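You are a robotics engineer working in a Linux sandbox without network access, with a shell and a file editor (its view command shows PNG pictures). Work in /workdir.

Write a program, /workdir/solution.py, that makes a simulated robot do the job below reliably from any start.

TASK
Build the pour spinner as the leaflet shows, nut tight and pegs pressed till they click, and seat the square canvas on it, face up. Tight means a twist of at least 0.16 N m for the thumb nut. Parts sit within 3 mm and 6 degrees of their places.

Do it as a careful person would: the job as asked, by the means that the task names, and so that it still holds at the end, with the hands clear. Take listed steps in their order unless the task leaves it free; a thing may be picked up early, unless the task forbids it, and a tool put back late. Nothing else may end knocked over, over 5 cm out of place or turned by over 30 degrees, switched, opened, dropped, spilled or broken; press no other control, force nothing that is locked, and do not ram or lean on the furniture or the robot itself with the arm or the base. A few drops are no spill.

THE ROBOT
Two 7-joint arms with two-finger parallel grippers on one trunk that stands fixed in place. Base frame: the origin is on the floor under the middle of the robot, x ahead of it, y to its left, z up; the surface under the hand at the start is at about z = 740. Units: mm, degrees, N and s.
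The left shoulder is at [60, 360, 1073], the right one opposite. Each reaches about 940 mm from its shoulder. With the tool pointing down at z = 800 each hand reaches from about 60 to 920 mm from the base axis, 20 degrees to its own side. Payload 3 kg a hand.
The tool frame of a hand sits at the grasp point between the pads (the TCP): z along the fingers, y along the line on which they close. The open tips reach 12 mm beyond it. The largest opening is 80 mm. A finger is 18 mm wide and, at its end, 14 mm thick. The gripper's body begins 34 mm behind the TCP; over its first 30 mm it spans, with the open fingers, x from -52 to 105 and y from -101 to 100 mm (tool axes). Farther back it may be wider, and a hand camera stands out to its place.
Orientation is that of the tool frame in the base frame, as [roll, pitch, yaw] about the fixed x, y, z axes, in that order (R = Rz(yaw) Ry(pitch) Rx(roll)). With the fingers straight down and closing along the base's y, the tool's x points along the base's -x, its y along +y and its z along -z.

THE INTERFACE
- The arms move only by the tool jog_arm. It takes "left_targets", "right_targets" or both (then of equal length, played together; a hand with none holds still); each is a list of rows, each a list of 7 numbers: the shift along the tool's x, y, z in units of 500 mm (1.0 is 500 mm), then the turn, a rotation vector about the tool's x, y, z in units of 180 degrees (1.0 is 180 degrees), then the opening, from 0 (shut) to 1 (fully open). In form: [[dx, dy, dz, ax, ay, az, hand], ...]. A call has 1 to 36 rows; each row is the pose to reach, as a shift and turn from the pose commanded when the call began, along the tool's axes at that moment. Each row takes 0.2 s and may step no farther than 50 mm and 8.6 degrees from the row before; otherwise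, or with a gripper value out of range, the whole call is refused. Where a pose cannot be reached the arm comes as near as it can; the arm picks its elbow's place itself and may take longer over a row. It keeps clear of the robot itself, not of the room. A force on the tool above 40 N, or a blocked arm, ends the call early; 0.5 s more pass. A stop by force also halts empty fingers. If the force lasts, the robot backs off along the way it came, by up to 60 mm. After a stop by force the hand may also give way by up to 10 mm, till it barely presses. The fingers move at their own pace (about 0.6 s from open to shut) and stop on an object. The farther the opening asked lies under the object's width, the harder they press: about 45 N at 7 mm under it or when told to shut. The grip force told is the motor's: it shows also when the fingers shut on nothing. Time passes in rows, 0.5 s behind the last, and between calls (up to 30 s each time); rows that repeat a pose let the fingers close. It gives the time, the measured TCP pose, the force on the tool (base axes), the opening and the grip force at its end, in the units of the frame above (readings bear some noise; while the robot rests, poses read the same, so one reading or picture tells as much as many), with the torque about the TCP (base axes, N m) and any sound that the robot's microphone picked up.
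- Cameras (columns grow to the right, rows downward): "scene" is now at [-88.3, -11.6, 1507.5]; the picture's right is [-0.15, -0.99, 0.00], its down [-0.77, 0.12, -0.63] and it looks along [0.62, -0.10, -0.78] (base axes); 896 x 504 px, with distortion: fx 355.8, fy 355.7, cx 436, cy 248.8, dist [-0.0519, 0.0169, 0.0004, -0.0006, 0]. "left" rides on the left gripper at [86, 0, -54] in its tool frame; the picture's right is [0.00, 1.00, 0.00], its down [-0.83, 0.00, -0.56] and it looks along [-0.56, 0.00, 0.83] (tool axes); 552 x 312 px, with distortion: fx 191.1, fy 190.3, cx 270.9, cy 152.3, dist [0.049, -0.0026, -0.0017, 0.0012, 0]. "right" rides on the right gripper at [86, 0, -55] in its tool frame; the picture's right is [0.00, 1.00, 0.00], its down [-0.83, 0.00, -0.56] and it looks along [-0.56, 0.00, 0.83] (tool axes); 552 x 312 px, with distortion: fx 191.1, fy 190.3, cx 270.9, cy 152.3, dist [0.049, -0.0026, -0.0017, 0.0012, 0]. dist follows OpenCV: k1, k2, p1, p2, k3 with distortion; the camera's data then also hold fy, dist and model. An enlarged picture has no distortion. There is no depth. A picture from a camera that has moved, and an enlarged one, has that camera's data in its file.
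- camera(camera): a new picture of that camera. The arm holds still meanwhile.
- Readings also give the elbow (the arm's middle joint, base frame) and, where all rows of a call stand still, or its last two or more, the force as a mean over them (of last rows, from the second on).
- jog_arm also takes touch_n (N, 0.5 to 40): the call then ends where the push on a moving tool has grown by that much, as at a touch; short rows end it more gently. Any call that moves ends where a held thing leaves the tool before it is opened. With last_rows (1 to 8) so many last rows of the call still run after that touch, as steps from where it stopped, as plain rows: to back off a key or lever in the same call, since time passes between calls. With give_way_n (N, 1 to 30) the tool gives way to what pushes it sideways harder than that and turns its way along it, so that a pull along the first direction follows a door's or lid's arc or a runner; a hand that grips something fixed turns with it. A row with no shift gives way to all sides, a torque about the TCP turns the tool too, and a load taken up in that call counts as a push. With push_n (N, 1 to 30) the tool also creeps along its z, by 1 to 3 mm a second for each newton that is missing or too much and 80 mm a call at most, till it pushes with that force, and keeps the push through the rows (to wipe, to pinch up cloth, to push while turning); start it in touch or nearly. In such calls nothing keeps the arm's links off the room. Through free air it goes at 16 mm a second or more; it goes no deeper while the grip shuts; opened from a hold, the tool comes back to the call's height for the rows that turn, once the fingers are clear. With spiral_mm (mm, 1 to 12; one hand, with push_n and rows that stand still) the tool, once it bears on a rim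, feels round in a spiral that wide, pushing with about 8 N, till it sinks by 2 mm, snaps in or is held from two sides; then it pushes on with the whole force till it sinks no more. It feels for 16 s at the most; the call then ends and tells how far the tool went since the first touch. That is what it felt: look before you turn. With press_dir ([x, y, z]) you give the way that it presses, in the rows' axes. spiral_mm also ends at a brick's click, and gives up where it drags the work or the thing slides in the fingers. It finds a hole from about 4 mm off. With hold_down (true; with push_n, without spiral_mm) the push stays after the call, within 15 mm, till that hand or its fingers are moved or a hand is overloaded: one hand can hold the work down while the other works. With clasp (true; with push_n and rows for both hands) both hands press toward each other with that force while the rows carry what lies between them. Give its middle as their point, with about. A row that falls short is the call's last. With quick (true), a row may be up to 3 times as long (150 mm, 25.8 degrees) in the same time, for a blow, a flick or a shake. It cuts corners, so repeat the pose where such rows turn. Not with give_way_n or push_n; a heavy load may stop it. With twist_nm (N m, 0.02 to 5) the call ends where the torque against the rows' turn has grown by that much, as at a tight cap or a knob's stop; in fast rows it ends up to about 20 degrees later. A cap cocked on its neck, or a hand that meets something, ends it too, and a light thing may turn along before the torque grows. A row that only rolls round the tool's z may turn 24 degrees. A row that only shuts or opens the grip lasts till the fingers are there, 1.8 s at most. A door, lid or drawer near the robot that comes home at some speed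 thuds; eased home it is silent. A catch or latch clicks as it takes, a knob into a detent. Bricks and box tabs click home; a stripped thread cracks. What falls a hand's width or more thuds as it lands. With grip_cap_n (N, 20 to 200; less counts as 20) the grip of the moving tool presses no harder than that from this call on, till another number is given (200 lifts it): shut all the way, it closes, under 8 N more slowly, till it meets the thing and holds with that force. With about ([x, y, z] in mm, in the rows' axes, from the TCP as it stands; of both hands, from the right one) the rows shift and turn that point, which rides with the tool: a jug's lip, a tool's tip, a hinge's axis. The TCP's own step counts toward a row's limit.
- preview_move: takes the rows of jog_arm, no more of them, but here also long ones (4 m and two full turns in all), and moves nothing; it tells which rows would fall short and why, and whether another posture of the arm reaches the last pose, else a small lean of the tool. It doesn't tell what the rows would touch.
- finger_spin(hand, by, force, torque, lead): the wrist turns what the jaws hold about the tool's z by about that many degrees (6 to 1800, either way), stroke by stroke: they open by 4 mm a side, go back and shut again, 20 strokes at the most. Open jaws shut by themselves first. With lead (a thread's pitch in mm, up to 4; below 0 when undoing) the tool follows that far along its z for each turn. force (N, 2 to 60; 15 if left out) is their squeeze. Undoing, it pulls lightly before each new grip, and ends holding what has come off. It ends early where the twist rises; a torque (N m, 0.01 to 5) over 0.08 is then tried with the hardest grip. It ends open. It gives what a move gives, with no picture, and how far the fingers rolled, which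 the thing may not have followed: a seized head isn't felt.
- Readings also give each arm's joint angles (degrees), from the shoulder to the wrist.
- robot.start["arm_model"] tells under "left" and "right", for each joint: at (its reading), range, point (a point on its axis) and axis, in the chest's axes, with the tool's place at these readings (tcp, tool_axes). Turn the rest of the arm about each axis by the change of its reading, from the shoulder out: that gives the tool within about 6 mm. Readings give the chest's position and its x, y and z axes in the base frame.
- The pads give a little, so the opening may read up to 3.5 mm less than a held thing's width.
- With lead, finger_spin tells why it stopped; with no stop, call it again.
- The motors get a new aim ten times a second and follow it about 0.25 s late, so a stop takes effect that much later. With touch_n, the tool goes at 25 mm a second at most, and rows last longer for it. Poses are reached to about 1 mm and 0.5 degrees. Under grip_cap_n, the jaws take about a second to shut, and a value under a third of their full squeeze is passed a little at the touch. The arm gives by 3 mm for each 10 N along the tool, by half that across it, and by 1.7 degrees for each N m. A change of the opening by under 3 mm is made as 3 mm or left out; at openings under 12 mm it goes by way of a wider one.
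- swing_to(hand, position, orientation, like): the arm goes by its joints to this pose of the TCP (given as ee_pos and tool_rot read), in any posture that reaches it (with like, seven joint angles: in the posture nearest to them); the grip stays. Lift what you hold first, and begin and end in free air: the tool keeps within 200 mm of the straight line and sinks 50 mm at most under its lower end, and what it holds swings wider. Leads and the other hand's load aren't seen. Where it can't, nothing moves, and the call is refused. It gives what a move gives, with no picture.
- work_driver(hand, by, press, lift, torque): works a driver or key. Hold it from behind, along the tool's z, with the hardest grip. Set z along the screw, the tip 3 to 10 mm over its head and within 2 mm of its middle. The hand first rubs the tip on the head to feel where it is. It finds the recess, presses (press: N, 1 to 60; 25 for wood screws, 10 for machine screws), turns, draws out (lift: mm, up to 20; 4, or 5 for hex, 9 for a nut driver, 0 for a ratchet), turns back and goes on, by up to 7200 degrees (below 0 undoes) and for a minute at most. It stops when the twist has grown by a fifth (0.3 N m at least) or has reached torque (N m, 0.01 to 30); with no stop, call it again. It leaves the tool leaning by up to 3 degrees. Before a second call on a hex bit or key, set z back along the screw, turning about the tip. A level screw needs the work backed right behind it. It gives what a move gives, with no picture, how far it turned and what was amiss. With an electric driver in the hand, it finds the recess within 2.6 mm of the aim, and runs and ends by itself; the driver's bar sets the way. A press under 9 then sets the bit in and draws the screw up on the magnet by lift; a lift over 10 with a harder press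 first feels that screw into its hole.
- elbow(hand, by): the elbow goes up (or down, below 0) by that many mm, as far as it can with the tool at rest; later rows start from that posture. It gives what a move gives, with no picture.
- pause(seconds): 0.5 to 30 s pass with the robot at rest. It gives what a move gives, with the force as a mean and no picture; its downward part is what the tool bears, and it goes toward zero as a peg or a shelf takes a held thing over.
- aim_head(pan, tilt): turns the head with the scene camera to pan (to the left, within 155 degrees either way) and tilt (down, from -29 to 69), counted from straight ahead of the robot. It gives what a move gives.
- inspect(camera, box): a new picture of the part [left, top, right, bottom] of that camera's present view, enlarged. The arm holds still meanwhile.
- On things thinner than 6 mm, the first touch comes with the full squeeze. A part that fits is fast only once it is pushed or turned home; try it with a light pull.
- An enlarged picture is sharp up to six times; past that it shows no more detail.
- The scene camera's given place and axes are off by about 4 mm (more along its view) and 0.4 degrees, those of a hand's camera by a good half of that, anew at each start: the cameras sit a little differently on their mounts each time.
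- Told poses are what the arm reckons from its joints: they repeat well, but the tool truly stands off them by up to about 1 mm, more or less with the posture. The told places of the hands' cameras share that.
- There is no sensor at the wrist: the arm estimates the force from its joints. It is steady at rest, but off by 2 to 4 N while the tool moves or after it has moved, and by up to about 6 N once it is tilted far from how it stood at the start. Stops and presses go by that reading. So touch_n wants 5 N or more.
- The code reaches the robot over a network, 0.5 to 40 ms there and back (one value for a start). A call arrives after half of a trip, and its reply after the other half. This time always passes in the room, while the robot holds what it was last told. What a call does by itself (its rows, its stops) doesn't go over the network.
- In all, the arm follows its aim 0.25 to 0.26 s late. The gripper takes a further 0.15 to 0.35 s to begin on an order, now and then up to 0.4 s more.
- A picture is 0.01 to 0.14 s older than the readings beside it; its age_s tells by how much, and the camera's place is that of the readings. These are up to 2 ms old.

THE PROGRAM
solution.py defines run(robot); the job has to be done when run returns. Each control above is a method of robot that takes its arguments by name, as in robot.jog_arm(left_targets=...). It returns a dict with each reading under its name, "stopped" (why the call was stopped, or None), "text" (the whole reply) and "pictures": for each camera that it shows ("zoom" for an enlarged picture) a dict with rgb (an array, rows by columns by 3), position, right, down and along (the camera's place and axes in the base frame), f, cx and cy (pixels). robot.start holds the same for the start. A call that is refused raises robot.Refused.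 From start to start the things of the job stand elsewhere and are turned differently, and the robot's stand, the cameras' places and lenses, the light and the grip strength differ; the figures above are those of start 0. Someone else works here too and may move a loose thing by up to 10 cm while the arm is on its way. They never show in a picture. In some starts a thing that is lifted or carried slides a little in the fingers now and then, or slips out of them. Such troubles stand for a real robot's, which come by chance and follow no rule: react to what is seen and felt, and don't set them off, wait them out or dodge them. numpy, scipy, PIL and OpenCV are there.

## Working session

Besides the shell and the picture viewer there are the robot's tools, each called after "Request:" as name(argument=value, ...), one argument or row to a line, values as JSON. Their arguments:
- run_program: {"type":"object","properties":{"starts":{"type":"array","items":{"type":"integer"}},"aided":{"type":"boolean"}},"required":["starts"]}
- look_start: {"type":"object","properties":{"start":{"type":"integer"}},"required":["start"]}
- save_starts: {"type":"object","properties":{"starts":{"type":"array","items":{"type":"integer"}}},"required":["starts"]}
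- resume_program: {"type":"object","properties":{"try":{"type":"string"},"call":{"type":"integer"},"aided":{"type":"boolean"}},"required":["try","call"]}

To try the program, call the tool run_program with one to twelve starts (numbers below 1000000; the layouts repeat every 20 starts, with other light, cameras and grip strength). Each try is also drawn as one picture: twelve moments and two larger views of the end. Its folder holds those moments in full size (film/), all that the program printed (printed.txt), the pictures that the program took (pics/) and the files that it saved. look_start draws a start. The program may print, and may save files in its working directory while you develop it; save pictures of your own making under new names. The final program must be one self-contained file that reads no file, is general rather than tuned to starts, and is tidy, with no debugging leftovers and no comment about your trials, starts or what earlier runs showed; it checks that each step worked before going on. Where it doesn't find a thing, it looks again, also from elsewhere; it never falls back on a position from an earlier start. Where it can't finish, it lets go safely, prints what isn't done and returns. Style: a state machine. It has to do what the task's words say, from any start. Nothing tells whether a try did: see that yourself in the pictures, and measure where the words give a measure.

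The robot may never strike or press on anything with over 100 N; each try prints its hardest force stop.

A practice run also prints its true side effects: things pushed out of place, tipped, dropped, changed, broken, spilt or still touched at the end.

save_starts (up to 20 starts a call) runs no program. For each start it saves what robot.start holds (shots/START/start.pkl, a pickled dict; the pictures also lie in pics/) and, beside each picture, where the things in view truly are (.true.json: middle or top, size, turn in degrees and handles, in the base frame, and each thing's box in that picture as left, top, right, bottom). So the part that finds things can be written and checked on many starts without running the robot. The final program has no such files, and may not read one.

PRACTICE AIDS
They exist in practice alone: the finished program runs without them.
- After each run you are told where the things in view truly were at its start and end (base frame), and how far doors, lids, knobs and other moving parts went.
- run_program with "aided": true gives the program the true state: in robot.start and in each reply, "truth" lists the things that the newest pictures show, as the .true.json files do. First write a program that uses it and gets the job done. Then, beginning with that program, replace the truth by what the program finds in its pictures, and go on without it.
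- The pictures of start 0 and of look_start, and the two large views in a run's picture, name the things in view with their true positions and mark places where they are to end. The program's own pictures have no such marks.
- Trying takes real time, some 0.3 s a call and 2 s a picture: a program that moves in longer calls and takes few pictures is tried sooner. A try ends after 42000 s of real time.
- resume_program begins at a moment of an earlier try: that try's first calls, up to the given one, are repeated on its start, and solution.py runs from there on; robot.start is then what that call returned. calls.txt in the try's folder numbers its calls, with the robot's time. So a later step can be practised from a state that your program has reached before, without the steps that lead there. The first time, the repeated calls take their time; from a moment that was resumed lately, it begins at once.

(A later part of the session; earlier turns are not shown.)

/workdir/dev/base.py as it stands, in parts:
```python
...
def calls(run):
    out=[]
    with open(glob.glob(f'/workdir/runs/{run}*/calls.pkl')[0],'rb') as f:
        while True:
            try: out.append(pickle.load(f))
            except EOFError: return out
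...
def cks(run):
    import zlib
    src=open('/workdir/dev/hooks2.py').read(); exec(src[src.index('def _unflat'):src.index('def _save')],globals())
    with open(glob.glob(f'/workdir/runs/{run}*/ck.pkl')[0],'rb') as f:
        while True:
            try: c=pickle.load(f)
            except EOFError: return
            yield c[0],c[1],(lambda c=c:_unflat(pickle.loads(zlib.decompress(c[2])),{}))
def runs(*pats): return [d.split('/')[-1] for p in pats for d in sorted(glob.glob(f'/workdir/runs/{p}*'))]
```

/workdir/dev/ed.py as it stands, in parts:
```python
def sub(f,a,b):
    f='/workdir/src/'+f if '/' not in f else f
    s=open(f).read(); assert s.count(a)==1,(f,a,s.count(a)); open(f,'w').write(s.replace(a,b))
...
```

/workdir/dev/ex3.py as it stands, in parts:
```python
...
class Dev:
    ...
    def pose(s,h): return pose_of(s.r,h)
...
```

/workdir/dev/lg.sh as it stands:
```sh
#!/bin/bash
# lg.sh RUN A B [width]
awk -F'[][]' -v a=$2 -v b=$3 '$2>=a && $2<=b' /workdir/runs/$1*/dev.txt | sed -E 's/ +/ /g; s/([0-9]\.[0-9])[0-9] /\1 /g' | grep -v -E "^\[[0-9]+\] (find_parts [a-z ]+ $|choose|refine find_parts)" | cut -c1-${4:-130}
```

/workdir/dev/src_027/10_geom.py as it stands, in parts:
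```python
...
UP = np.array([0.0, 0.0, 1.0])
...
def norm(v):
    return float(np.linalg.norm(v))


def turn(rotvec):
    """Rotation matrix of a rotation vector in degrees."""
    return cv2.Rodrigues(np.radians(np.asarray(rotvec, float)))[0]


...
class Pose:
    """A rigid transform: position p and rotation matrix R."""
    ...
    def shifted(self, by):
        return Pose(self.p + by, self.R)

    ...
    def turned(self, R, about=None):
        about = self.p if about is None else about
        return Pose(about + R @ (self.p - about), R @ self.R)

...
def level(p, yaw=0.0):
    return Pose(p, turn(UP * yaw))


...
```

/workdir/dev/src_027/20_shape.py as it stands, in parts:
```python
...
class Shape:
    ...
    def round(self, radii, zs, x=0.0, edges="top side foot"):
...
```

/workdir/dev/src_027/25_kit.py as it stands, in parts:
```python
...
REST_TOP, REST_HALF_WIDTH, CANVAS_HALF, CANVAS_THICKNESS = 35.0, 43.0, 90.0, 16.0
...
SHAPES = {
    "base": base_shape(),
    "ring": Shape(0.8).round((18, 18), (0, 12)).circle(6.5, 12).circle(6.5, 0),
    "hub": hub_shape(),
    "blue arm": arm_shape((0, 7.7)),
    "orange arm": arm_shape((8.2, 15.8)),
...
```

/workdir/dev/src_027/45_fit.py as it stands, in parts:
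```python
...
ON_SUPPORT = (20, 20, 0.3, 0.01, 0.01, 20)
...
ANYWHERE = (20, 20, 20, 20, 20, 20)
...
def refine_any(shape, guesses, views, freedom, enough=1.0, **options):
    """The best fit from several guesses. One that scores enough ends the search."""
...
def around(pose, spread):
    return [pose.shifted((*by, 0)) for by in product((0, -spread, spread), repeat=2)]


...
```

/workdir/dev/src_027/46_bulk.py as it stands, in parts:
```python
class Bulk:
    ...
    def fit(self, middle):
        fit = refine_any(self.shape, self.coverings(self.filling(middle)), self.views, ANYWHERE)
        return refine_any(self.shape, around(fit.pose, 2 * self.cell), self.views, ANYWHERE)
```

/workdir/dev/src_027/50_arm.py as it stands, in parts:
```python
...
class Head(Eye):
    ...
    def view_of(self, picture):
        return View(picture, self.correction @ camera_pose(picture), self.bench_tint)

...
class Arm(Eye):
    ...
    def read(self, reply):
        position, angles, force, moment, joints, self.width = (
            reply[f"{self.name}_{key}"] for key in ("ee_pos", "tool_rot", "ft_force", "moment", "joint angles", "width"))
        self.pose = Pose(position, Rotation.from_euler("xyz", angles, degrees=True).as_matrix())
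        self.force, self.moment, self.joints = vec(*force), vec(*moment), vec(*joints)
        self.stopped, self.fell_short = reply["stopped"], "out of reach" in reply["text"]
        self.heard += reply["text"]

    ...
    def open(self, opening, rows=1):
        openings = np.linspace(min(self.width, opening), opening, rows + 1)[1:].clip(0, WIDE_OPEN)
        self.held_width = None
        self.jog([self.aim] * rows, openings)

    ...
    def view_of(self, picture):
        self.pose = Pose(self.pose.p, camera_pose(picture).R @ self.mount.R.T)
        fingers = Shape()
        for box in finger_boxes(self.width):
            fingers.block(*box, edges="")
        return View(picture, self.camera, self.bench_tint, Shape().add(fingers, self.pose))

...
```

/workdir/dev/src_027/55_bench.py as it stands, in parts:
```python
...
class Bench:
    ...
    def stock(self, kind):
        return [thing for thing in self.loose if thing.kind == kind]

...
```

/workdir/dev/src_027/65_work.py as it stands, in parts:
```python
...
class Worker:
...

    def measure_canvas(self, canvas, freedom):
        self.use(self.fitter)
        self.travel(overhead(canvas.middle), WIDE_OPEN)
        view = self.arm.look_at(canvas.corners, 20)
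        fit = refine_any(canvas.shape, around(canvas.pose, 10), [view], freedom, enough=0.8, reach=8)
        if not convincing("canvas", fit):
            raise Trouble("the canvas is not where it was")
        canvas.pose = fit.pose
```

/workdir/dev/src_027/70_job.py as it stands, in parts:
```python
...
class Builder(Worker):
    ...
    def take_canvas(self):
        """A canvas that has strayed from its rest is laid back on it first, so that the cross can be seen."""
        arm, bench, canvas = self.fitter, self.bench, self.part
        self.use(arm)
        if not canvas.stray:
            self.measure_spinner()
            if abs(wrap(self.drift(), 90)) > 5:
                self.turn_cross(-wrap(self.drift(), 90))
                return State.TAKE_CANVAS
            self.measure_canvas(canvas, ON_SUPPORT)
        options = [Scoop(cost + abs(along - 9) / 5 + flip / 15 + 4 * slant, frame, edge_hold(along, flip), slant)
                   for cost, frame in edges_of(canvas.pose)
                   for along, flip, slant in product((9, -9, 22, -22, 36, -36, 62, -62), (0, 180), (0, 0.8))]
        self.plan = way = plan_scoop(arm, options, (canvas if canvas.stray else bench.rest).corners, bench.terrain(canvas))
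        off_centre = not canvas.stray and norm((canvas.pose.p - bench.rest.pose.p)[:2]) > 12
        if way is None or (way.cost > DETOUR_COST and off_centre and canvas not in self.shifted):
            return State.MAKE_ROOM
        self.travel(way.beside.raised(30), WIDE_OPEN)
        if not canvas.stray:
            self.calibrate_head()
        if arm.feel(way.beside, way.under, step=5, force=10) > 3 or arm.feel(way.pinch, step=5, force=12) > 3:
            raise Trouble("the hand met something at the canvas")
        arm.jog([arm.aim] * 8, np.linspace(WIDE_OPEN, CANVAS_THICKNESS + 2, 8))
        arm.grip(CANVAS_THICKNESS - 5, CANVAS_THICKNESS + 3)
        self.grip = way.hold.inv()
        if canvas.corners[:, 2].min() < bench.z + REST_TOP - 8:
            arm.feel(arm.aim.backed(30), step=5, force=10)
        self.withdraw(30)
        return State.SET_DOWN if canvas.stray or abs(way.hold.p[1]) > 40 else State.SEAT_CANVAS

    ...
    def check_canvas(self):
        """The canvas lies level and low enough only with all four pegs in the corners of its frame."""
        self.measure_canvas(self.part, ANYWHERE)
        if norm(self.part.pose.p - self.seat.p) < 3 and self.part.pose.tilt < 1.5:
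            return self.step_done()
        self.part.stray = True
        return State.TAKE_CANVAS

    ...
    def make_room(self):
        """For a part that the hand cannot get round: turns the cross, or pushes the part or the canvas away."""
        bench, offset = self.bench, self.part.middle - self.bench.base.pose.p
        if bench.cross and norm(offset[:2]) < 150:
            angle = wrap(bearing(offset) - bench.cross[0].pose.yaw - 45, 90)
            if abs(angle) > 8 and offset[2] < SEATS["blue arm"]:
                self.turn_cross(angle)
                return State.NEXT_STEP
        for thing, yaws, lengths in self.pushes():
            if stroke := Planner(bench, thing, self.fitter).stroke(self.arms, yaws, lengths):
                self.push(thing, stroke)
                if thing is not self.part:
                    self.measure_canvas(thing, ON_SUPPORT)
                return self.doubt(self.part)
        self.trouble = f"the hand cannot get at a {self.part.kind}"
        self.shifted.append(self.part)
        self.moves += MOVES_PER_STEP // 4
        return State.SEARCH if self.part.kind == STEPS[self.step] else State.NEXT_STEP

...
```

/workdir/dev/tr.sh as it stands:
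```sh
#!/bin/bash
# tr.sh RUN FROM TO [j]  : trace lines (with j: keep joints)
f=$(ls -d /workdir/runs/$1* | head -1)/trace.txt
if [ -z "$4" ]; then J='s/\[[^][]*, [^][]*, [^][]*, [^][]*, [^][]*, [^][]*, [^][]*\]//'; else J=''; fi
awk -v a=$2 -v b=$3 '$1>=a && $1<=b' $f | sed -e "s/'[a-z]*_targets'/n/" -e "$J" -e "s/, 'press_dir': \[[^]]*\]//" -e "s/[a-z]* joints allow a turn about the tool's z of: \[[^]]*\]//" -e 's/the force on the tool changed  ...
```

```bash
cd /workdir && cat src/45_fit.py src/40_view.py
```

```text
# ------------------------------------------------------------------ fitting shapes to pictures

Fit = namedtuple("Fit", "pose score edges", defaults=[1])

# How far a fit may stray from its guess: mm along and degrees about three axes.
ON_SUPPORT = (20, 20, 0.3, 0.01, 0.01, 20)
ROUND_ON_SUPPORT = (20, 20, 0.3, 0.01, 0.01, 0.01)
ANYWHERE = (20, 20, 20, 20, 20, 20)
UNTURNED = (20, 20, 20, 0.01, 0.01, 0.01)
ON_PIN = (3, 3, 5, 2, 2, 10)


def match_edges(shape, pose, view, reach):
    """Pairs the shape's visible edges with edges in the picture, within reach mm.

    Gives for each sample its place, the direction across the edge, the pixels
    per mm, the miss in pixels and whether an edge was found at all.
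    """
    points, tangents = shape.outline(pose.inv()(view.pose.p))
    points, tangents = pose(points), tangents @ pose.R.T
    shown = view.sees(points)
    points, tangents = points[shown], tangents[shown]
    if not len(points):
        return points, points, np.zeros(0), np.zeros(0), np.zeros(0, bool)
    uv = view.project(points)
    along = unit(view.project(points + 0.05 * tangents) - uv)
    normal = along[:, ::-1] * (-1, 1)
    across = unit(np.cross(points - view.pose.p, tangents))
    scale = np.sum((view.project(points + 0.05 * across) - uv) * normal, axis=1) / 0.05

    span = max(3, round(reach * float(np.median(np.abs(scale)))))
    steps = np.arange(-span - 2, span + 3)
    lines = uv[:, None] + steps[None, :, None] * normal[:, None]
    profile = sum(view.sample(view.smooth, lines + slide * along[:, None]) for slide in (-2, 0, 2)) / 3
    slope = np.linalg.norm(profile[:, 2:] - profile[:, :-2], axis=2) / 2
    before, here, after = slope[:, :-2], slope[:, 1:-1], slope[:, 2:]
    peak = (here >= before) & (here > after) & (here > view.grain)
    offset = steps[2:-2] + 0.5 * (before - after) / np.minimum(before - 2 * here + after, -1e-6)
    merit = peak * np.sqrt(here) * np.exp(-1.5 * (steps[2:-2] / span) ** 2)
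    best = np.arange(len(points)), merit.argmax(1)
    return points, across, scale, offset[best], peak[best]


def refine(shape, guess, views, freedom, axes=np.eye(3), reach=3.0):
    """Moves a guessed pose till the shape's edges lie on those of the pictures.

    The score is the share of its visible edges that then do.
    """
    pose, strayed, stiffness = guess, np.zeros(6), 1 / vec(*freedom) ** 2
    for reach in [reach] + list(np.geomspace(reach, 0.4, 6)):
        points, across, scale, miss, found = map(
            np.concatenate, zip(*(match_edges(shape, pose, view, reach) for view in views)))
        if found.sum() < 20:
            return Fit(guess, 0.0)
        pivot = pose(shape.middle)
        J = np.hstack([across @ axes, np.radians(np.cross(points - pivot, across) @ axes)]) * scale[:, None]
        J, miss, scale = J[found], miss[found], np.abs(scale[found])
        step = np.zeros(6)
        for _ in range(6):
            weight = 1 / (1 + ((miss - J @ step) / np.maximum(reach * scale / 3, 1)) ** 2) ** 2
            weight /= (3 + reach * scale) ** 2
            step = np.linalg.solve(J.T @ (J * weight[:, None]) + np.diag(stiffness),
                                   J.T @ (weight * miss) - stiffness * strayed)
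        strayed += step
        pose = pose.turned(turn(axes @ step[3:]), pivot).shifted(axes @ step[:3])
    on_edge = np.abs(miss - J @ step) < np.maximum(0.35 * scale, 1.2)
    return Fit(pose, float(on_edge.sum() / len(found)), len(found))


def best_fit(fits):
    """Among fits that score alike, the one that accounts for more edges wins."""
    return max(fits, key=lambda fit: fit.score + 0.15 * math.log(fit.edges), default=Fit(None, 0.0))


def refine_any(shape, guesses, views, freedom, enough=1.0, **options):
    """The best fit from several guesses. One that scores enough ends the search."""
    fits = []
    for guess in guesses:
        fits.append(refine(shape, guess, views, freedom, **options))
        if fits[-1].score > enough:
            break
    return best_fit(fits)


def around(pose, spread):
    return [pose.shifted((*by, 0)) for by in product((0, -spread, spread), repeat=2)]


def colour_hits(view, kind, pose):
    """For each point of a part that is in sight, whether it shows in the part's colour."""
    points = pose(SHAPES[kind].cloud)
    points = points[view.sees(points)]
    return np.any([view.shows(kind, points + view.pose.R @ (*by, 0)) for by in product((-1.5, 1.5), repeat=2)], axis=0)


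def colour_share(views, kind, pose):
    hits = np.concatenate([colour_hits(view, kind, pose) for view in views])
    return float(hits.sum() / max(len(hits), 10))


def resting_turns(kind):
    """The ways in which a part can lie on a flat top."""
    flips = {
        "ring": [((0, 0, 0), 1), ((0, 90, 0), 180)],
        "nut": [((0, 0, 0), 1), ((0, 90, 0), 360), ((0, 180, 0), 1)],
        "peg": [((0, 0, 0), 1), ((0, 90, 0), 360), ((0, 138, 0), 360)],
        "hub": [((0, 0, 0), 90), ((0, 90, 0), 360), ((0, 180, 0), 90)],
    }.get(kind, [((0, 0, 0), 180), ((90, 0, 0), 360), ((133, 0, 0), 360)])
    step = 4 if kind in ARMS else 10
    return [[turn(UP * yaw) @ turn(flip) for yaw in range(0, period, step)] for flip, period in flips]


def centroid(mask):
    return vec(columns.mean(), rows.mean()) if len(rows) else vec(*mask.shape) / 2


def guess_from_blob(view, kind, blob, support):
    """Resting poses whose outlines cover a blob best, as fits scored by their overlap."""
    shape, middle = SHAPES[kind], centroid(blob)
    window = Window(view, middle, 1.2 * np.linalg.norm(np.argwhere(blob)[:, ::-1] - middle, axis=1).max())
    seen = window.cut(blob)
    guesses = []
    for turns in resting_turns(kind):
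        height = support - ((shape.corners - shape.middle) @ turns[0][2]).min()
        fits = []
        for R in turns:
            aim = middle
            for _ in range(2):
                pose = Pose(view.on_plane(aim, height) - R @ shape.middle, R)
                drawn = window.silhouette(shape, pose)
                aim = aim + (Window.SIZE / 2 - centroid(drawn)) / window.zoom
            fits.append(Fit(pose, np.sum(drawn & seen) / max(np.sum(drawn | seen), 1)))
        guesses += [fit for k, fit in enumerate(fits)
                    if fit.score >= max(fits[k - 1].score, fits[(k + 1) % len(fits)].score)]
    return sorted(guesses, key=lambda fit: -fit.score)[:8]


def blobs(view, kind, support):
    """Outlines of the patches in a part's colour."""
    scale = view.scale(view.on_plane((view.width / 2, view.height / 2), support))
    for shade in shades(kind)[:2]:
        mask = view.mask(kind, shade)
        for operation, mm in ((cv2.MORPH_CLOSE, 1.0), (cv2.MORPH_OPEN, 1.5)):
            side = 2 * max(1, round(mm * scale)) + 1
            mask = cv2.morphologyEx(mask, operation, cv2.getStructuringElement(cv2.MORPH_ELLIPSE, (side, side)))
        yield from cv2.findContours(mask, cv2.RETR_EXTERNAL, cv2.CHAIN_APPROX_SIMPLE)[0]


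def find_parts(view, kind, support, wanted):
    """All parts of a kind that lie on the height support in a picture, at places that wanted accepts."""
    shape, found = SHAPES[kind], []
    extent = np.sort(np.ptp(shape.corners, axis=0))
    for contour in blobs(view, kind, support):
        place = view.on_plane(contour[:, 0].mean(0), support + extent[0] / 2)
        area = cv2.contourArea(contour) / view.scale(place) ** 2
        if not (wanted(place) and 0.4 * extent[0] < area / extent[2] < 2.5 * extent[1]):
            continue
        blob = cv2.drawContours(np.zeros((view.height, view.width), np.uint8), [contour], 0, 1, -1)
        guesses = guess_from_blob(view, kind, blob, support)
        fits = []
        for guess in guesses:
            if guess.score > max(0.6, guesses[0].score - 0.12):
                fit = refine(shape, guess.pose, [view], ON_SUPPORT)
                fits.append(fit._replace(score=(fit.score + guess.score) / 2))
        found.append(best_fit(fits))
    return sorted((fit for fit in found if fit.score > 0.6), key=lambda fit: -fit.score)


PLAN_START, PLAN_END, PLAN_CELL, TALLEST = vec(200, -760), vec(1100, 560), 4.0, 270


def plan_grid(z, cell=PLAN_CELL):
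    """Points over the part of the bench that the arms work on."""
    x, y = np.meshgrid(*(np.arange(start, end, cell) for start, end in zip(PLAN_START, PLAN_END)), indexing="ij")
    return np.dstack([x, y, np.full(x.shape, float(z))])


def match_footprint(inner, outer, grid, depth, yaws):
    """Where a flat footprint is best filled by the plan inner and bordered by the plan outer.

    depth(x, y) tells how far outside the footprint a point lies.
    """
    x, y = np.mgrid[-60:61, -60:61] * PLAN_CELL
    fits = []
    for yaw in yaws:
        cosine, sine, _ = heading(yaw)
        outside = depth(x * cosine + y * sine, y * cosine - x * sine)
        core, rim = ((outside > low) & (outside < high) for low, high in ((-30, 0), (0, 14)))
        score = sum(cv2.filter2D(image, -1, kernel / kernel.sum(), borderType=cv2.BORDER_CONSTANT)
                    for image, kernel in ((inner, core), (outer, rim))) / 2
        fits.append(Fit(level(grid.reshape(-1, 3)[score.argmax()], yaw), float(score.max())))
    return best_fit(fits)


def find_flat(view, kind, foot):
    """The base or the canvas in a wide picture, standing on the height foot."""
    top, depth, yaws = {
        "base": (DISC_RIM, lambda x, y: np.hypot(x, y) - 71, [0]),
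        "canvas": (CANVAS_THICKNESS, lambda x, y: np.maximum(abs(x), abs(y)) - CANVAS_HALF - 2, range(-45, 45, 3)),
    }[kind]
    grid = plan_grid(foot + top / 2)
    inner, outer = (np.multiply(*view.plan(view.mask(name), grid)) for name in (kind, "bench"))
    match = match_footprint(inner, outer, grid, depth, yaws)
    fit = refine_any(SHAPES[kind], around(match.pose.at_height(foot), 8), [view], ON_SUPPORT, reach=6)
    return Fit(fit.pose, match.score)


def carve_heights(views, bench):
    """Over each cell of the plan, the lowest height at which some picture sees through to the bench."""
    grid = plan_grid(bench)
    heights = np.full(grid.shape[:2], TALLEST, np.float32)
    for view in views:
        bare = cv2.morphologyEx(view.mask("bench"), cv2.MORPH_OPEN, np.ones((3, 3), np.uint8))
        for height in range(0, TALLEST, 6):
            free, shown = view.plan(bare, grid + UP * height)
            heights[shown & (free > 0.5) & (heights > height)] = height
    return heights


def find_leaflet(heights, base):
    """The leaflet that stands behind the base, from the bench that it hides."""
    grid = plan_grid(base.p[2])
    behind = (grid[..., 0] > base.p[0] + 100) & (grid[..., 0] < base.p[0] + 260)
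    behind &= np.abs(grid[..., 1] - base.p[1]) < 340
    hidden, bare = (np.float32(behind & cells) for cells in (heights > 0, heights == 0))
    return match_footprint(hidden, bare, grid, lambda x, y: np.where(x < 50, np.maximum(-x, abs(y) - 210), 99),
                           range(-10, 11))


# ------------------------------------------------------------------ pictures

COLOURS = {
    "bench": lambda green, red, light: (np.abs(green) < 0.055) & (red > -0.13) & (red < 0.2),
    "base": lambda green, red, light: (green < -0.055) & (np.abs(red) < 0.35) & (light < -0.3),
    "ring": lambda green, red, light: (abs(green + 0.135) < 0.085) & (abs(red - 0.155) < 0.145),
    "hub": lambda green, red, light: (abs(green + 0.155) < 0.095) & (abs(red + 0.075) < 0.125),
    "blue arm": lambda green, red, light: red < -0.55,
    "orange arm": lambda green, red, light: (red > 0.75) & (green > -0.28 * red) & (green < 0.06 * red),
    "nut": lambda green, red, light: (red > 0.4) & (green > 0.07 * red),
    "peg": lambda green, red, light: (red > 0.45) & (green < -0.33 * red),
    "canvas": lambda green, red, light: (green < -0.055) & (np.abs(red - 0.1) < 0.15) & (light > -0.25),
}
GREY_KINDS = ("ring", "hub", "canvas")


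def shades(kind):
    """The least brightnesses to try for a part's colour. Only brightness tells a grey part from the base."""
    return (-math.inf, -0.55, -0.3) if kind in GREY_KINDS else (-math.inf,)


def camera_pose(picture):
    axes = np.column_stack([picture["right"], picture["down"], picture["along"]])
    return Pose(picture["position"], turn(turn_of(axes)))


class View:
    """A picture with its camera; cover is a shape, in the base frame, that blocks part of the sight."""

    def __init__(self, picture, pose=None, bench_tint=None, cover=None):
        self.picture = picture
        self.rgb = np.asarray(picture["rgb"])
        self.height, self.width = self.rgb.shape[:2]
        self.pose = pose or camera_pose(picture)
        self.bench_tint = bench_tint
        self.cover = cover or Shape()
        self.masks = {}

    def project(self, points):
        q = self.pose.inv()(points)
        depth = np.maximum(q[..., 2], 1e-3)
        x, y = (q[..., 0] / depth).clip(-2.5, 2.5), (q[..., 1] / depth).clip(-2.5, 2.5)
        if self.picture.get("dist") is not None:
            k1, k2, p1, p2, k3 = self.picture["dist"]
            r2 = np.minimum(x * x + y * y, 4)
            gain = 1 + r2 * (k1 + r2 * (k2 + r2 * k3))
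            x, y = (x * gain + 2 * p1 * x * y + p2 * (r2 + 2 * x * x),
                    y * gain + p1 * (r2 + 2 * y * y) + 2 * p2 * x * y)
        f = self.picture["f"]
        return np.stack([x * f + self.picture["cx"], y * self.picture.get("fy", f) + self.picture["cy"]], -1)

    def inside(self, uv, border=2):
        u, v = uv[..., 0], uv[..., 1]
        return (u >= border) & (v >= border) & (u < self.width - 1 - border) & (v < self.height - 1 - border)

    def scale(self, point):
        """Pixels per mm at a point."""
        return self.picture["f"] / max(self.pose.inv()(point)[2], 20)

    def box(self, points, margin):
        """The box to enlarge so as to show the points with a margin in mm."""
        uv = self.project(points).clip(0, (self.width, self.height))
        size = vec(self.width, self.height)
        extent = np.ptp(uv, axis=0) + 2 * margin * self.scale(np.mean(points, axis=0))
        half = size * np.clip((extent / size).max(), 1 / 6, 0.95) / 2
        middle = np.clip((uv.min(0) + uv.max(0)) / 2, half, size - half)
        return [int(value) for value in (*(middle - half), *(middle + half))]

    @staticmethod
    def sample(image, uv):
        return cv2.remap(image, uv.astype(np.float32), None, cv2.INTER_LINEAR, borderMode=cv2.BORDER_REPLICATE)

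    @cached_property
    def smooth(self):
        return cv2.GaussianBlur(self.rgb.astype(np.float32), (0, 0), 0.9)

    @cached_property
    def grain(self):
        """The change of colour per pixel below which an edge is taken for noise."""
        slope = np.linalg.norm(self.smooth[::3, 2:] - self.smooth[::3, :-2], axis=2) / 2
        return max(1.5, 2.0 * float(np.median(slope)))

    @cached_property
    def tint(self):
        """Per pixel: green against magenta, red against blue, and the log of the brightness."""
        r, g, b = np.moveaxis(np.log(self.smooth + 8), -1, 0)
        return np.dstack([g - (r + b) / 2, r - b, (r + g + b) / 3])

    def mask(self, kind, shade=-math.inf):
        """The pixels that have the colour of a kind of thing, judged against the bench's colour."""
        if (kind, shade) not in self.masks:
            green, red, light = np.moveaxis(self.tint - self.bench_tint, -1, 0)
            self.masks[kind, shade] = np.uint8(COLOURS[kind](green, red, light) & (light > shade))
        return self.masks[kind, shade]

    def shows(self, kind, points, shade=-math.inf):
        """Which of the points have the colour of a kind of thing in the picture."""
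        uv = self.project(points)
        shown = self.inside(uv)
        columns, rows = np.round(uv * shown[:, None]).astype(int).T
        return shown & (self.mask(kind, shade)[rows, columns] > 0)

    def sees(self, points):
        return self.inside(self.project(points), 4) & ~self.cover.hides(points, self.pose.p, -0.8)

    def on_plane(self, uv, z):
        """Where the ray through a pixel meets the height z."""
        f = self.picture["f"]
        lens = np.array([[f, 0, self.picture["cx"]], [0, self.picture.get("fy", f), self.picture["cy"]], [0, 0, 1]])
        dist = self.picture.get("dist")
        x, y = cv2.undistortPoints(vec(*uv)[None, None], lens, None if dist is None else vec(*dist)).ravel()
        ray = self.pose.R @ vec(x, y, 1)
        return self.pose.p + ray * (z - self.pose.p[2]) / min(ray[2], -1e-3)

    def plan(self, image, points):
        """The image laid out over a grid of points, and which of them the picture covers."""
        uv = self.project(points)
        return self.sample(image.astype(np.float32), uv), self.inside(uv)


class Window:
    """A small square copy of a picture round a pixel, for comparing outlines."""

    SIZE = 96

    def __init__(self, view, middle, reach):
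        self.view, self.corner, self.zoom = view, middle - reach, self.SIZE / (2 * reach)

    def cut(self, image):
        return cv2.warpAffine(image, self.zoom * np.column_stack([np.eye(2), -self.corner]), (self.SIZE, self.SIZE))

    def silhouette(self, shape, pose):
        image = np.zeros((self.SIZE, self.SIZE), np.uint8)
        uv = np.round((self.view.project(pose(shape.corners)) - self.corner) * self.zoom * 16).astype(np.int32)
        for hull in np.split(uv, np.cumsum([len(corners) for corners in shape.hulls])[:-1]):
            cv2.fillConvexPoly(image, cv2.convexHull(hull), 1, shift=4)
        return image
```

```bash
cd /workdir && grep "measure_canvas" runs/02[1-7]*/dev.txt | grep -v "s=1.00\|s=0.9[5-9]" | grep -v start144 | sed -E 's/ +/ /g' | cut -c1-170; cat dev/base.py; cat dev/pc.py
```

```text
runs/021_start60/dev.txt:[362] refine_any measure_canvas canvas s=0.90 [ 630.03 -333.29 776.32] rv[ 0. 0. -2.7]
runs/021_start60/dev.txt:[408] refine_any measure_canvas canvas s=0.86 [ 629.02 -321.37 776.22] rv[ 0. 0. 88.]
runs/024_start66/dev.txt:[1106] refine_any measure_canvas canvas s=0.59 [607.43 -18.17 820.73] rv[-4.3 -2. 83.1]
runs/024_start66/dev.txt:[1192] refine_any measure_canvas canvas s=0.70 [599.34 -11.64 826.57] rv[ 8.4 8.2 82.8]
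runs/024_start66/dev.txt:[1277] refine_any measure_canvas canvas s=0.69 [597.49 -13.24 827.23] rv[ 8.5 8.1 83.5]
runs/024_start66/dev.txt:[1362] refine_any measure_canvas canvas s=0.67 [599.55 -11.55 826.57] rv[ 8.4 8.1 81.5]
runs/024_start66/dev.txt:[1447] refine_any measure_canvas canvas s=0.61 [608.05 -16.31 821.02] rv[-7. 1.2 80.4]
runs/024_start66/dev.txt:[1532] refine_any measure_canvas canvas s=0.63 [607.29 -17.52 822.58] rv[-7.1 2. 79.9]
runs/024_start66/dev.txt:[1617] refine_any measure_canvas canvas s=0.66 [606.81 -19.76 816.11] rv[-11.5 6.6 79.8]
runs/024_start66/dev.txt:[1716] refine_any measure_canvas canvas s=0.69 [599.27 -11.82 826.73] rv[ 8.6 8.1 84.1]
runs/024_start66/dev.txt:[1801] refine_any measure_canvas canvas s=0.70 [597.8 -11.75 826.96] rv[ 8.5 8.1 83.3]
runs/024_start66/dev.txt:[1886] refine_any measure_canvas canvas s=0.68 [607.05 -19.01 816.57] rv[-10.3 5.7 81.1]
runs/026_start102/dev.txt:[682] refine_any measure_canvas canvas s=0.85 [ 587.52 -250.06 776.67] rv[-0. -0. 92.9]
runs/026_start121/dev.txt:[356] refine_any measure_canvas canvas s=0.92 [ 646.58 -411.77 775.99] rv[0. 0. 1.]
runs/027_start126/dev.txt:[819] refine_any measure_canvas canvas s=0.90 [ 600.25 -282.55 774.1 ] rv[-0.1 0.1 4.4]
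import glob, pickle, json, sys, time
for _f in sorted(glob.glob('/workdir/src/*.py')): exec(compile(open(_f).read(),_f,'exec'))
np.set_printoptions(precision=2,suppress=True,linewidth=170)
def truth(s):
    seen={}
    for f in glob.glob(f'/workdir/shots/{s%20}/pics/*.true.json'):
        for t in json.load(open(f))['things']: seen[(t['name'],tuple(t['centre']))]=t
    return list(seen.values())
def grid(ims,cols,f='/workdir/pics/m.png'):
    h=max(i.shape[0] for i in ims); w=max(i.shape[1] for i in ims)
    ims=[cv2.copyMakeBorder(np.ascontiguousarray(i if i.ndim==3 else np.dstack([i]*3)).astype(np.uint8),0,h-i.shape[0],0,w-i.shape[1],0) for i in ims]
    while len(ims)%cols: ims.append(ims[0]*0)
    cv2.imwrite(f,np.vstack([np.hstack(ims[i:i+cols]) for i in range(0,len(ims),cols)])[...,::-1])
def calls(run):
    out=[]
    with open(glob.glob(f'/workdir/runs/{run}*/calls.pkl')[0],'rb') as f:
        while True:
            try: out.append(pickle.load(f))
            except EOFError: return out
def fmt(P): return 'None' if P is None else f'{P.p.round(2)} rv{turn_of(P.R).round(1)}'
class _R: pass
def hand_views(run,mount,side='right',start=None):
    C=calls(run); r=_R(); r.start=start or C[0][2]; A=Arm(r,side); A.mount=Pose(mount,A.mount.R); out={}
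    for n,(name,kw,rep) in enumerate(C):
        if isinstance(rep,str) or n==0: continue
        if side+'_ee_pos' in rep: A.read(rep)
        if kw.get('camera')==side:
            v=A.view_of(list(rep['pictures'].values())[0]); v.tool=A.pose; v.w=A.width; out[n]=v
    return out
def draw(v,*items,z=1.5):
    im=cv2.resize(v.rgb,None,fx=z,fy=z,interpolation=cv2.INTER_CUBIC)
    for (sh,P),c in zip(items,[(0,255,0),(255,0,255),(255,255,0),(0,255,255)]*4):
        pts=P(sh.outline(P.inv()(v.pose.p))[0]); pts=pts[~v.cover.hides(pts,v.pose.p,-.8)]
        for u in (v.project(pts)+.5)*z-.5:
            if 0<=u[0]<im.shape[1]-1 and 0<=u[1]<im.shape[0]-1: im[int(round(u[1])),int(round(u[0]))]=c
    return im
def hmap(H,z=1): return cv2.resize(cv2.applyColorMap((np.sqrt(np.clip(H/270,0,1))*255).astype(np.uint8)[::-1,::-1].copy(),cv2.COLORMAP_TURBO)[...,::-1],None,fx=z,fy=z,interpolation=0)
def ck(run,n,state=None):
    import zlib
    src=open('/workdir/dev/hooks2.py').read(); exec(src[src.index('def _unflat'):src.index('def _save')],globals())
    with open(glob.glob(f'/workdir/runs/{run}*/ck.pkl')[0],'rb') as f:
        while True:
            c=pickle.load(f)
            if c[0]==n and state in (None,c[1]): return _unflat(pickle.loads(zlib.decompress(c[2])),{})
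def cks(run):
    import zlib
    src=open('/workdir/dev/hooks2.py').read(); exec(src[src.index('def _unflat'):src.index('def _save')],globals())
    with open(glob.glob(f'/workdir/runs/{run}*/ck.pkl')[0],'rb') as f:
        while True:
            try: c=pickle.load(f)
            except EOFError: return
            yield c[0],c[1],(lambda c=c:_unflat(pickle.loads(zlib.decompress(c[2])),{}))
def runs(*pats): return [d.split('/')[-1] for p in pats for d in sorted(glob.glob(f'/workdir/runs/{p}*'))]
# pc.py cols RUN:call ... montage by call numbers
exec(open('/workdir/dev/base.py').read())
ims=[]; last=None
for a in sys.argv[2:]:
    if ':' in a: run,a=a.split(':'); C=calls(run)
    k=next(k for k in range(int(a),len(C)) if C[k][0] in ('inspect','camera')); ims.append(list(C[k][2]['pictures'].values())[0]['rgb'])
grid([cv2.resize(np.asarray(i),(552,312),interpolation=cv2.INTER_AREA) for i in ims],int(sys.argv[1]))
```

```bash
cd /workdir && sh dev/lg.sh 027_start126 548 566 170 | head -40; W=200 sh dev/tr.sh 027_start126 555 561; python3 dev/pc.py 2 027_start126:557
```

```text
[553] refine identify peg s=0.3 at [ 548.2 -356.8 737.7] d=[-1.5 -1.6 -0.16] r=[-3.5 0.5 -0.1]
[553] find_parts peg 0.9 [ 545. -356. 752.] t90
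[553] refine identify peg s=0.9 at [ 546.6 -370.3 751.9] d=[ 0.6 0.6 -0.48] r=[-0.2 -0. -0.1]
[553] find_parts peg 0.7 [ 546. -365. 753.] t138
[553] refine identify peg s=0.4 at [ 543.6 -375.5 763.6] d=[-0.8 -0.4 0.31] r=[ 1. -5.4 -4.8]
[553] find_parts peg 0.7 [ 548. -365. 753.] t138
[553] refine identify peg s=0.4 at [ 550.6 -373.1 762.7] d=[-1.4 0.7 -0.61] r=[-0.5 -0.9 -0.5]
[553] clumps [[546.0, -364.0, 751.0]]
[553] refine_any fit peg s=0.9 [ 546.6 -370.2 751.93] rv[-64.5 -74.4 -70.7]
[553] refine_any fit peg s=0.9 [ 546.6 -370.2 751.93] rv[-64.5 -74.4 -70.7]
[553] == next_step peg 
[553] == approach peg [467.2 32.9 740.4 ] rv[0. 0. 0.]
[556] find_parts peg 0.9 [469. 35. 755.] t0
[556] refine_any locate peg s=0.9 [468.8 35.1 740.36] rv[-0. -0. 0.]
[556] == grasp peg [468.8 35.1 740.36] rv[-0. -0. 0.]
[560] TROUBLE the part slipped out of the fingers
[560] == recover peg 
[564] == review peg 
555 1045.4 pause r {seconds: 0.5} [466.9,32.6,809.3] [-180.0,0.0,-44.9] [0.4,-0.1,-0.9] 35.6 0.1 
556 None inspect r {camera: right,box: [185,116,344,206]} 
557 1047.2 jog r {n: 3} [468.5,34.8,786.6] [-180.0,-0.1,-44.9] [1.4,1.1,-0.3] 35.6 0.1 
558 1049.3 jog r {n: 8,touch_n: 8} [468.9,35.3,754.4] [-180.0,-0.1,-44.9] [0.7,-1.1,-0.7] 35.6 0.1 
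559 1050.3 jog r {n: 1} [468.9,35.3,754.5] [-180.0,0.0,-44.9] [0.6,-1.1,-0.7] 23.0 30.7 | stops so far: 1,the hardest at 40 N | stopped in row 1 (right hand): the force on the tool passed its limit at
560 1051.4 jog r {n: 3} [468.8,35.3,809.4] [179.9,0.0,-44.9] [1.4,-0.3,-2.7] 0.0 22.5 | stops so far: 1,the hardest at 40 N
561 1052.8 jog r {n: 1} [468.9,35.4,809.4] [179.9,0.0,-44.9] [1.5,-0.3,-2.3] 4.0 0.0 | stops so far: 1,the hardest at 40 N
```

View /workdir/pics/m.png

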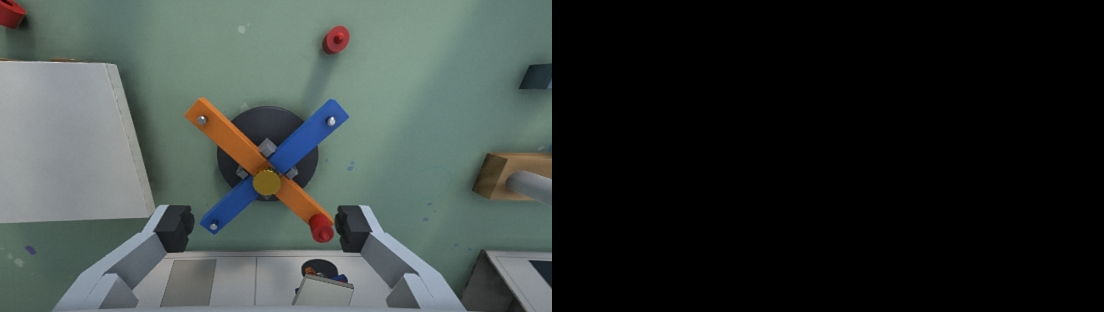

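```bash
cd /workdir && cat > dev/e1.py <<'EOF'
exec(open('/workdir/dev/base.py').read())
import re
from multiprocessing import Pool
def one(run):
    L=[l for l in open(f'runs/{run}/dev.txt') if 'measure_canvas' in l]
    if not L: return None
    n=int(re.match(r'\[(\d+)\]',L[0]).group(1))
    b=[c for c in cks(run) if c[0]<=n-1][-1][2]()
    C=calls(run); A=b.fitter
    for k in range(n-3,n+1):
        rep=C[k][2]
        if 'right_ee_pos' in rep: A.read(rep)
    v=A.view_of(C[n][2]['pictures']['zoom']); cv=b.bench.stock('canvas')[0]
    out=run
    for fr in (ON_SUPPORT,(20,20,20,.01,.01,20),ANYWHERE):
        f=refine_any(cv.shape,around(cv.pose,10),[v],fr,enough=.8,reach=8)
        out+=f' | {f.score:.2f} z{f.pose.p[2]-b.bench.z-REST_TOP:+.1f} t{f.pose.tilt:.1f} {f.pose.p[:2].round(1)}'
    return out
with Pool(6) as p:
    for o in p.map(one,runs('021','027')): 
        if o: print(o)
EOF
python3 dev/e1.py; nproc
```

```text
021_start22 | 1.00 z-0.1 t0.0 [ 590.9 -261.7] | 1.00 z+0.1 t0.0 [ 590.8 -261.6] | 1.00 z+0.0 t0.3 [ 590.8 -261.6]
021_start28 | 1.00 z-0.2 t0.0 [ 600.3 -269.4] | 1.00 z-1.0 t0.0 [ 600.4 -269.4] | 1.00 z-0.8 t0.5 [ 600.4 -269.3]
021_start42 | 1.00 z-0.1 t0.0 [ 590.8 -260.5] | 1.00 z-0.1 t0.0 [ 590.8 -260.6] | 1.00 z-0.3 t0.4 [ 590.8 -260.5]
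021_start43 | 1.00 z+0.0 t0.0 [ 605.5 -395.3] | 1.00 z+0.3 t0.0 [ 605.5 -395.3] | 1.00 z+0.2 t0.2 [ 605.5 -395.4]
021_start44 | 1.00 z-0.1 t0.0 [ 684.7 -299. ] | 1.00 z-0.7 t0.0 [ 684.8 -298.8] | 1.00 z-0.8 t0.2 [ 684.8 -298.7]
021_start45 | 1.00 z-0.1 t0.0 [ 711.3 -378.1] | 1.00 z-0.8 t0.0 [ 711.4 -378.1] | 1.00 z-0.7 t0.2 [ 711.4 -378.1]
021_start46 | 1.00 z-0.1 t0.0 [ 589.9 -284.3] | 1.00 z-0.0 t0.0 [ 589.9 -284.3] | 1.00 z-0.3 t0.6 [ 589.8 -284.2]
021_start48 | 0.95 z-0.2 t0.0 [ 602.  -269.8] | 1.00 z-0.9 t0.0 [ 602.1 -269.9] | 1.00 z-1.0 t0.5 [ 602.2 -269.8]
021_start49 | 1.00 z+0.0 t0.0 [ 623.4 -310.9] | 1.00 z+0.2 t0.0 [ 623.4 -310.9] | 1.00 z+0.2 t0.1 [ 623.4 -311. ]
021_start60 | 0.90 z+0.0 t0.0 [ 630.  -333.3] | 0.99 z-0.7 t0.0 [ 630.1 -332.9] | 0.99 z-0.9 t0.6 [ 630.2 -332.8]
021_start61 | 1.00 z+0.0 t0.0 [ 646.1 -412.3] | 1.00 z-0.2 t0.0 [ 646.2 -412.3] | 1.00 z-0.3 t0.3 [ 646.2 -412.2]
027_start125 | 0.48 z-0.1 t0.0 [ 719.4 -364.9] | 0.47 z+0.2 t0.0 [ 719.5 -364.7] | 0.48 z+1.4 t0.9 [ 719.4 -364.6]
027_start126 | 0.62 z-0.1 t0.0 [ 588.5 -272.8] | 0.62 z+0.2 t0.0 [ 588.4 -272.8] | 0.57 z-1.6 t1.3 [ 588.9 -286.1]
027_start127 | 0.57 z+0.1 t0.0 [ 627.6 -411.3] | 0.58 z-0.3 t0.0 [ 627.7 -411.2] | 0.58 z-0.7 t0.3 [ 627.7 -411.2]
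027_start128 | 1.00 z-0.1 t0.0 [ 601.4 -269.5] | 1.00 z-0.8 t0.0 [ 601.5 -269.6] | 1.00 z-0.8 t0.4 [ 601.6 -269.6]
027_start129 | 1.00 z-0.1 t0.0 [ 624.6 -310.6] | 1.00 z-0.0 t0.0 [ 624.6 -310.6] | 1.00 z-0.2 t0.3 [ 624.6 -310.6]
027_start140 | 0.60 z-0.0 t0.0 [ 629.6 -341. ] | 0.60 z-0.2 t0.0 [ 629.7 -340.9] | 0.61 z-3.6 t2.4 [ 630.1 -342.1]
027_start141 | 0.55 z-0.0 t0.0 [ 646.6 -426.2] | 0.55 z+0.5 t0.0 [ 646.5 -426.5] | 0.55 z-3.3 t2.6 [ 647.  -424.6]
027_start143 | 0.54 z-0.0 t0.0 [ 599.4 -379.4] | 0.53 z+0.1 t0.0 [ 599.4 -379.4] | 0.56 z+1.2 t0.7 [ 605.5 -396.1]
027_start144 | 0.62 z+0.2 t0.0 [ 684.6 -285.9] | 0.64 z+0.5 t0.0 [ 684.9 -281.9] | 0.58 z-2.2 t1.9 [ 683.7 -299.1]
027_start145 | 0.53 z-0.2 t0.0 [ 707.6 -386.2] | 0.54 z-0.8 t0.0 [ 715.2 -373.3] | 0.61 z+1.7 t1.7 [ 708.8 -383.6]
027_start146 | 1.00 z-0.2 t0.0 [ 589.1 -284.8] | 1.00 z-0.3 t0.0 [ 589.1 -284.8] | 1.00 z-0.5 t0.4 [ 589.1 -284.7]
2
```

```bash
cd /workdir && cat dev/ed.py && python3 - <<'EOF'
exec(open('dev/ed.py').read())
sub('65_work','def measure_canvas(self, canvas, freedom):','def measure_canvas(self, canvas):')
sub('65_work','[view], freedom, enough=0.8, reach=8)','[view], ANYWHERE, enough=0.93, reach=8)')
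sub('65_work','''where it was")
        canvas.pose = fit.pose''','''where it was")
        canvas.pose = fit.pose if fit.pose.tilt > 1 else level(fit.pose.p, fit.pose.yaw)''')
sub('70_job','self.measure_canvas(canvas, ON_SUPPORT)','self.measure_canvas(canvas)')
sub('70_job','self.measure_canvas(self.part, ANYWHERE)','self.measure_canvas(self.part)')
sub('70_job','self.measure_canvas(thing, ON_SUPPORT)','self.measure_canvas(thing)')
EOF
grep -n "measure_canvas" src/*
cat > dev/e1.py <<'EOF'
exec(open('/workdir/dev/base.py').read())
import re
from multiprocessing import Pool
def one(run):
    L=[l for l in open(f'runs/{run}/dev.txt') if 'measure_canvas' in l][:4]
    out=run; C=calls(run); K=list(cks(run)); rng=np.random.default_rng(1)
    for l in L:
        n=int(re.match(r'\[(\d+)\]',l).group(1)); p,r=[np.array(x.split(),float) for x in re.findall(r'\[([^\]]*)\]',l)[1:3]]
        b=[c for c in K if c[0]<=n-1][-1][2](); A=b.fitter
        for k in range(n-3,n+1):
            if 'right_ee_pos' in C[k][2]: A.read(C[k][2])
        v=A.view_of(C[n][2]['pictures']['zoom']); P=Pose(p,turn(r)); out+=' |'
        for _ in range(3):
            G=P.shifted((*rng.uniform(-9,9,2),0)); G=G.turned(turn(UP*rng.uniform(-4,4)),G.p)
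            f=refine_any(SHAPES['canvas'],around(G,10),[v],ANYWHERE,enough=.93,reach=8)
            out+=f' {f.score:.2f}/{norm(f.pose.p-p):.1f}/{f.pose.tilt:.1f}'
    return out
with Pool(2) as p:
    for o in p.map(one,runs('027')): print(o)
EOF
python3 dev/e1.py
```

```text
def sub(f,a,b):
    f='/workdir/src/'+f if '/' not in f else f
    s=open(f).read(); assert s.count(a)==1,(f,a,s.count(a)); open(f,'w').write(s.replace(a,b))
def between(f,a,b,new):
    f='/workdir/src/'+f if '/' not in f else f
    s=open(f).read(); i=s.index(a); j=s.index(b,i+1) if b else len(s); open(f,'w').write(s[:i]+new+s[j:])
src/65_work.py:322:    def measure_canvas(self, canvas, freedom):
src/70_job.py:333:            self.measure_canvas(canvas, ON_SUPPORT)
src/70_job.py:383:        self.measure_canvas(self.part, ANYWHERE)
src/70_job.py:505:                    self.measure_canvas(thing, ON_SUPPORT)
027_start125 | 1.00/0.1/0.2 1.00/0.1/0.2 1.00/0.1/0.2 | 1.00/0.2/0.2 1.00/0.2/0.2 1.00/0.2/0.2 | 1.00/0.4/0.2 1.00/0.4/0.2 1.00/0.4/0.2 | 0.98/0.0/0.3 0.98/0.0/0.3 0.98/0.0/0.3
027_start126 | 1.00/0.1/0.3 1.00/0.1/0.3 1.00/0.1/0.3 | 1.00/0.3/0.3 1.00/0.3/0.3 1.00/0.3/0.3 | 1.00/1.0/0.2 1.00/1.0/0.3 1.00/1.0/0.3 | 1.00/0.0/0.3 1.00/0.0/0.3 0.99/0.0/0.2
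027_start127 | 1.00/0.5/0.2 1.00/0.5/0.2 1.00/0.5/0.2 | 1.00/0.2/0.2 1.00/0.2/0.2 1.00/0.2/0.2 | 1.00/0.0/0.5 1.00/0.0/0.5 1.00/0.0/0.6
027_start128 | 1.00/0.7/0.4 1.00/0.7/0.4 1.00/0.7/0.4 | 0.97/0.0/0.5 0.97/0.0/0.5 0.97/0.0/0.5
027_start129 | 1.00/0.1/0.3 1.00/0.1/0.3 1.00/0.1/0.3 | 1.00/0.0/0.4 1.00/0.0/0.4 1.00/0.0/0.4
027_start140 | 1.00/0.8/0.5 1.00/0.8/0.5 1.00/0.8/0.5 | 1.00/0.7/0.5 1.00/0.7/0.5 1.00/0.7/0.5 | 1.00/0.0/0.3 1.00/0.0/0.3 1.00/0.0/0.3
027_start141 | 1.00/0.2/0.5 1.00/0.2/0.5 1.00/0.2/0.5 | 1.00/0.3/0.5 1.00/0.3/0.5 1.00/0.3/0.5 | 0.97/0.0/0.4 0.97/0.0/0.4 0.97/0.0/0.4
027_start142
027_start143 | 1.00/0.1/0.1 1.00/0.1/0.1 1.00/0.1/0.1 | 1.00/0.0/0.1 1.00/0.0/0.1 1.00/0.0/0.1 | 1.00/0.4/0.2 1.00/0.4/0.2 1.00/0.4/0.2 | 1.00/0.0/0.4 1.00/0.0/0.4 1.00/0.0/0.4
027_start144 | 1.00/0.3/0.1 1.00/0.3/0.1 1.00/0.3/0.1 | 1.00/0.0/0.0 1.00/0.0/0.0 1.00/0.0/0.0 | 0.98/2.5/0.1 0.98/2.5/0.1 0.98/2.5/0.1 | 0.99/2.4/0.1 0.99/2.4/0.1 0.98/2.4/0.1
027_start145 | 1.00/0.7/0.4 1.00/0.7/0.4 1.00/0.7/0.4 | 1.00/0.5/0.4 1.00/0.5/0.4 1.00/0.5/0.4 | 0.99/0.0/0.3 0.99/0.0/0.3 0.99/0.0/0.3
027_start146 | 1.00/0.3/0.4 1.00/0.3/0.4 1.00/0.3/0.4 | 0.98/0.0/0.5 0.98/0.0/0.5 0.98/0.0/0.5Traceback (most recent call last):
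  File "<stdin>", line 2, in <module>
  File "<string>", line 3, in sub
FileNotFoundError: [Errno 2] No such file or directory: '/workdir/src/65_work'
```

```bash
cd /workdir && grep -n "SABOT" runs/027_start142/dev.txt; grep "==\|TROUBLE\|stroke" runs/027_start142/dev.txt | sed -E 's/ +/ /g' | tail -42 | cut -c1-110
```

```text
152:[184] SABOTAGED
[288] == approach peg [415.23 51.23 740.34] rv[ 0. 0. -80.]
[291] == grasp peg [414.31 47.13 740.3 ] rv[ 0. -0. -80.]
[295] == offer peg 
[301] == insert peg 
[307] == press_home peg 
[317] == let_go peg 
[320] == check peg 
[321] == next_step peg 
[321] == approach peg [ 661.48 -149.8 752.34] rv[-63.9 72.5 63.9]
[321] == examine peg 
[333] == next_step peg 
[333] == approach peg [ 663.39 -149.81 752.32] rv[-58.5 80. 73.1]
[333] == make_room peg 
[340] == next_step peg 
[340] == approach peg [ 663.39 -149.81 752.32] rv[-58.5 80. 73.1]
[340] == make_room peg 
[340] stroke None
[340] == search peg 
[359] == next_step peg 
[359] == approach peg [ 664.2 -129.08 752.34] rv[ 73.6 66.4 -73.6]
[359] == examine peg 
[371] == next_step peg 
[371] == approach peg [ 663.4 -149.65 751.99] rv[-47. 91.1 85.9]
[371] == make_room peg 
[371] stroke None
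[371] == search peg 
[391] == next_step peg 
[391] == approach peg [ 662.53 -149.7 763.23] rv[-97.4 106.8 37.4]
[391] == examine peg 
[406] == next_step peg 
[406] == approach peg [ 663.31 -149.55 752.17] rv[-75.1 55.6 47.4]
[406] == make_room peg 
[406] stroke None
[406] == search peg 
[426] == next_step peg 
[426] == approach peg [ 661.32 -149.61 763.23] rv[-91.1 111.1 35. ]
[426] == examine peg 
[441] == next_step peg 
[441] == approach peg [ 663.39 -149.62 752.04] rv[-90. 2.1 -7.6]
[441] == make_room peg 
[441] stroke None
[441] == finish peg 
```

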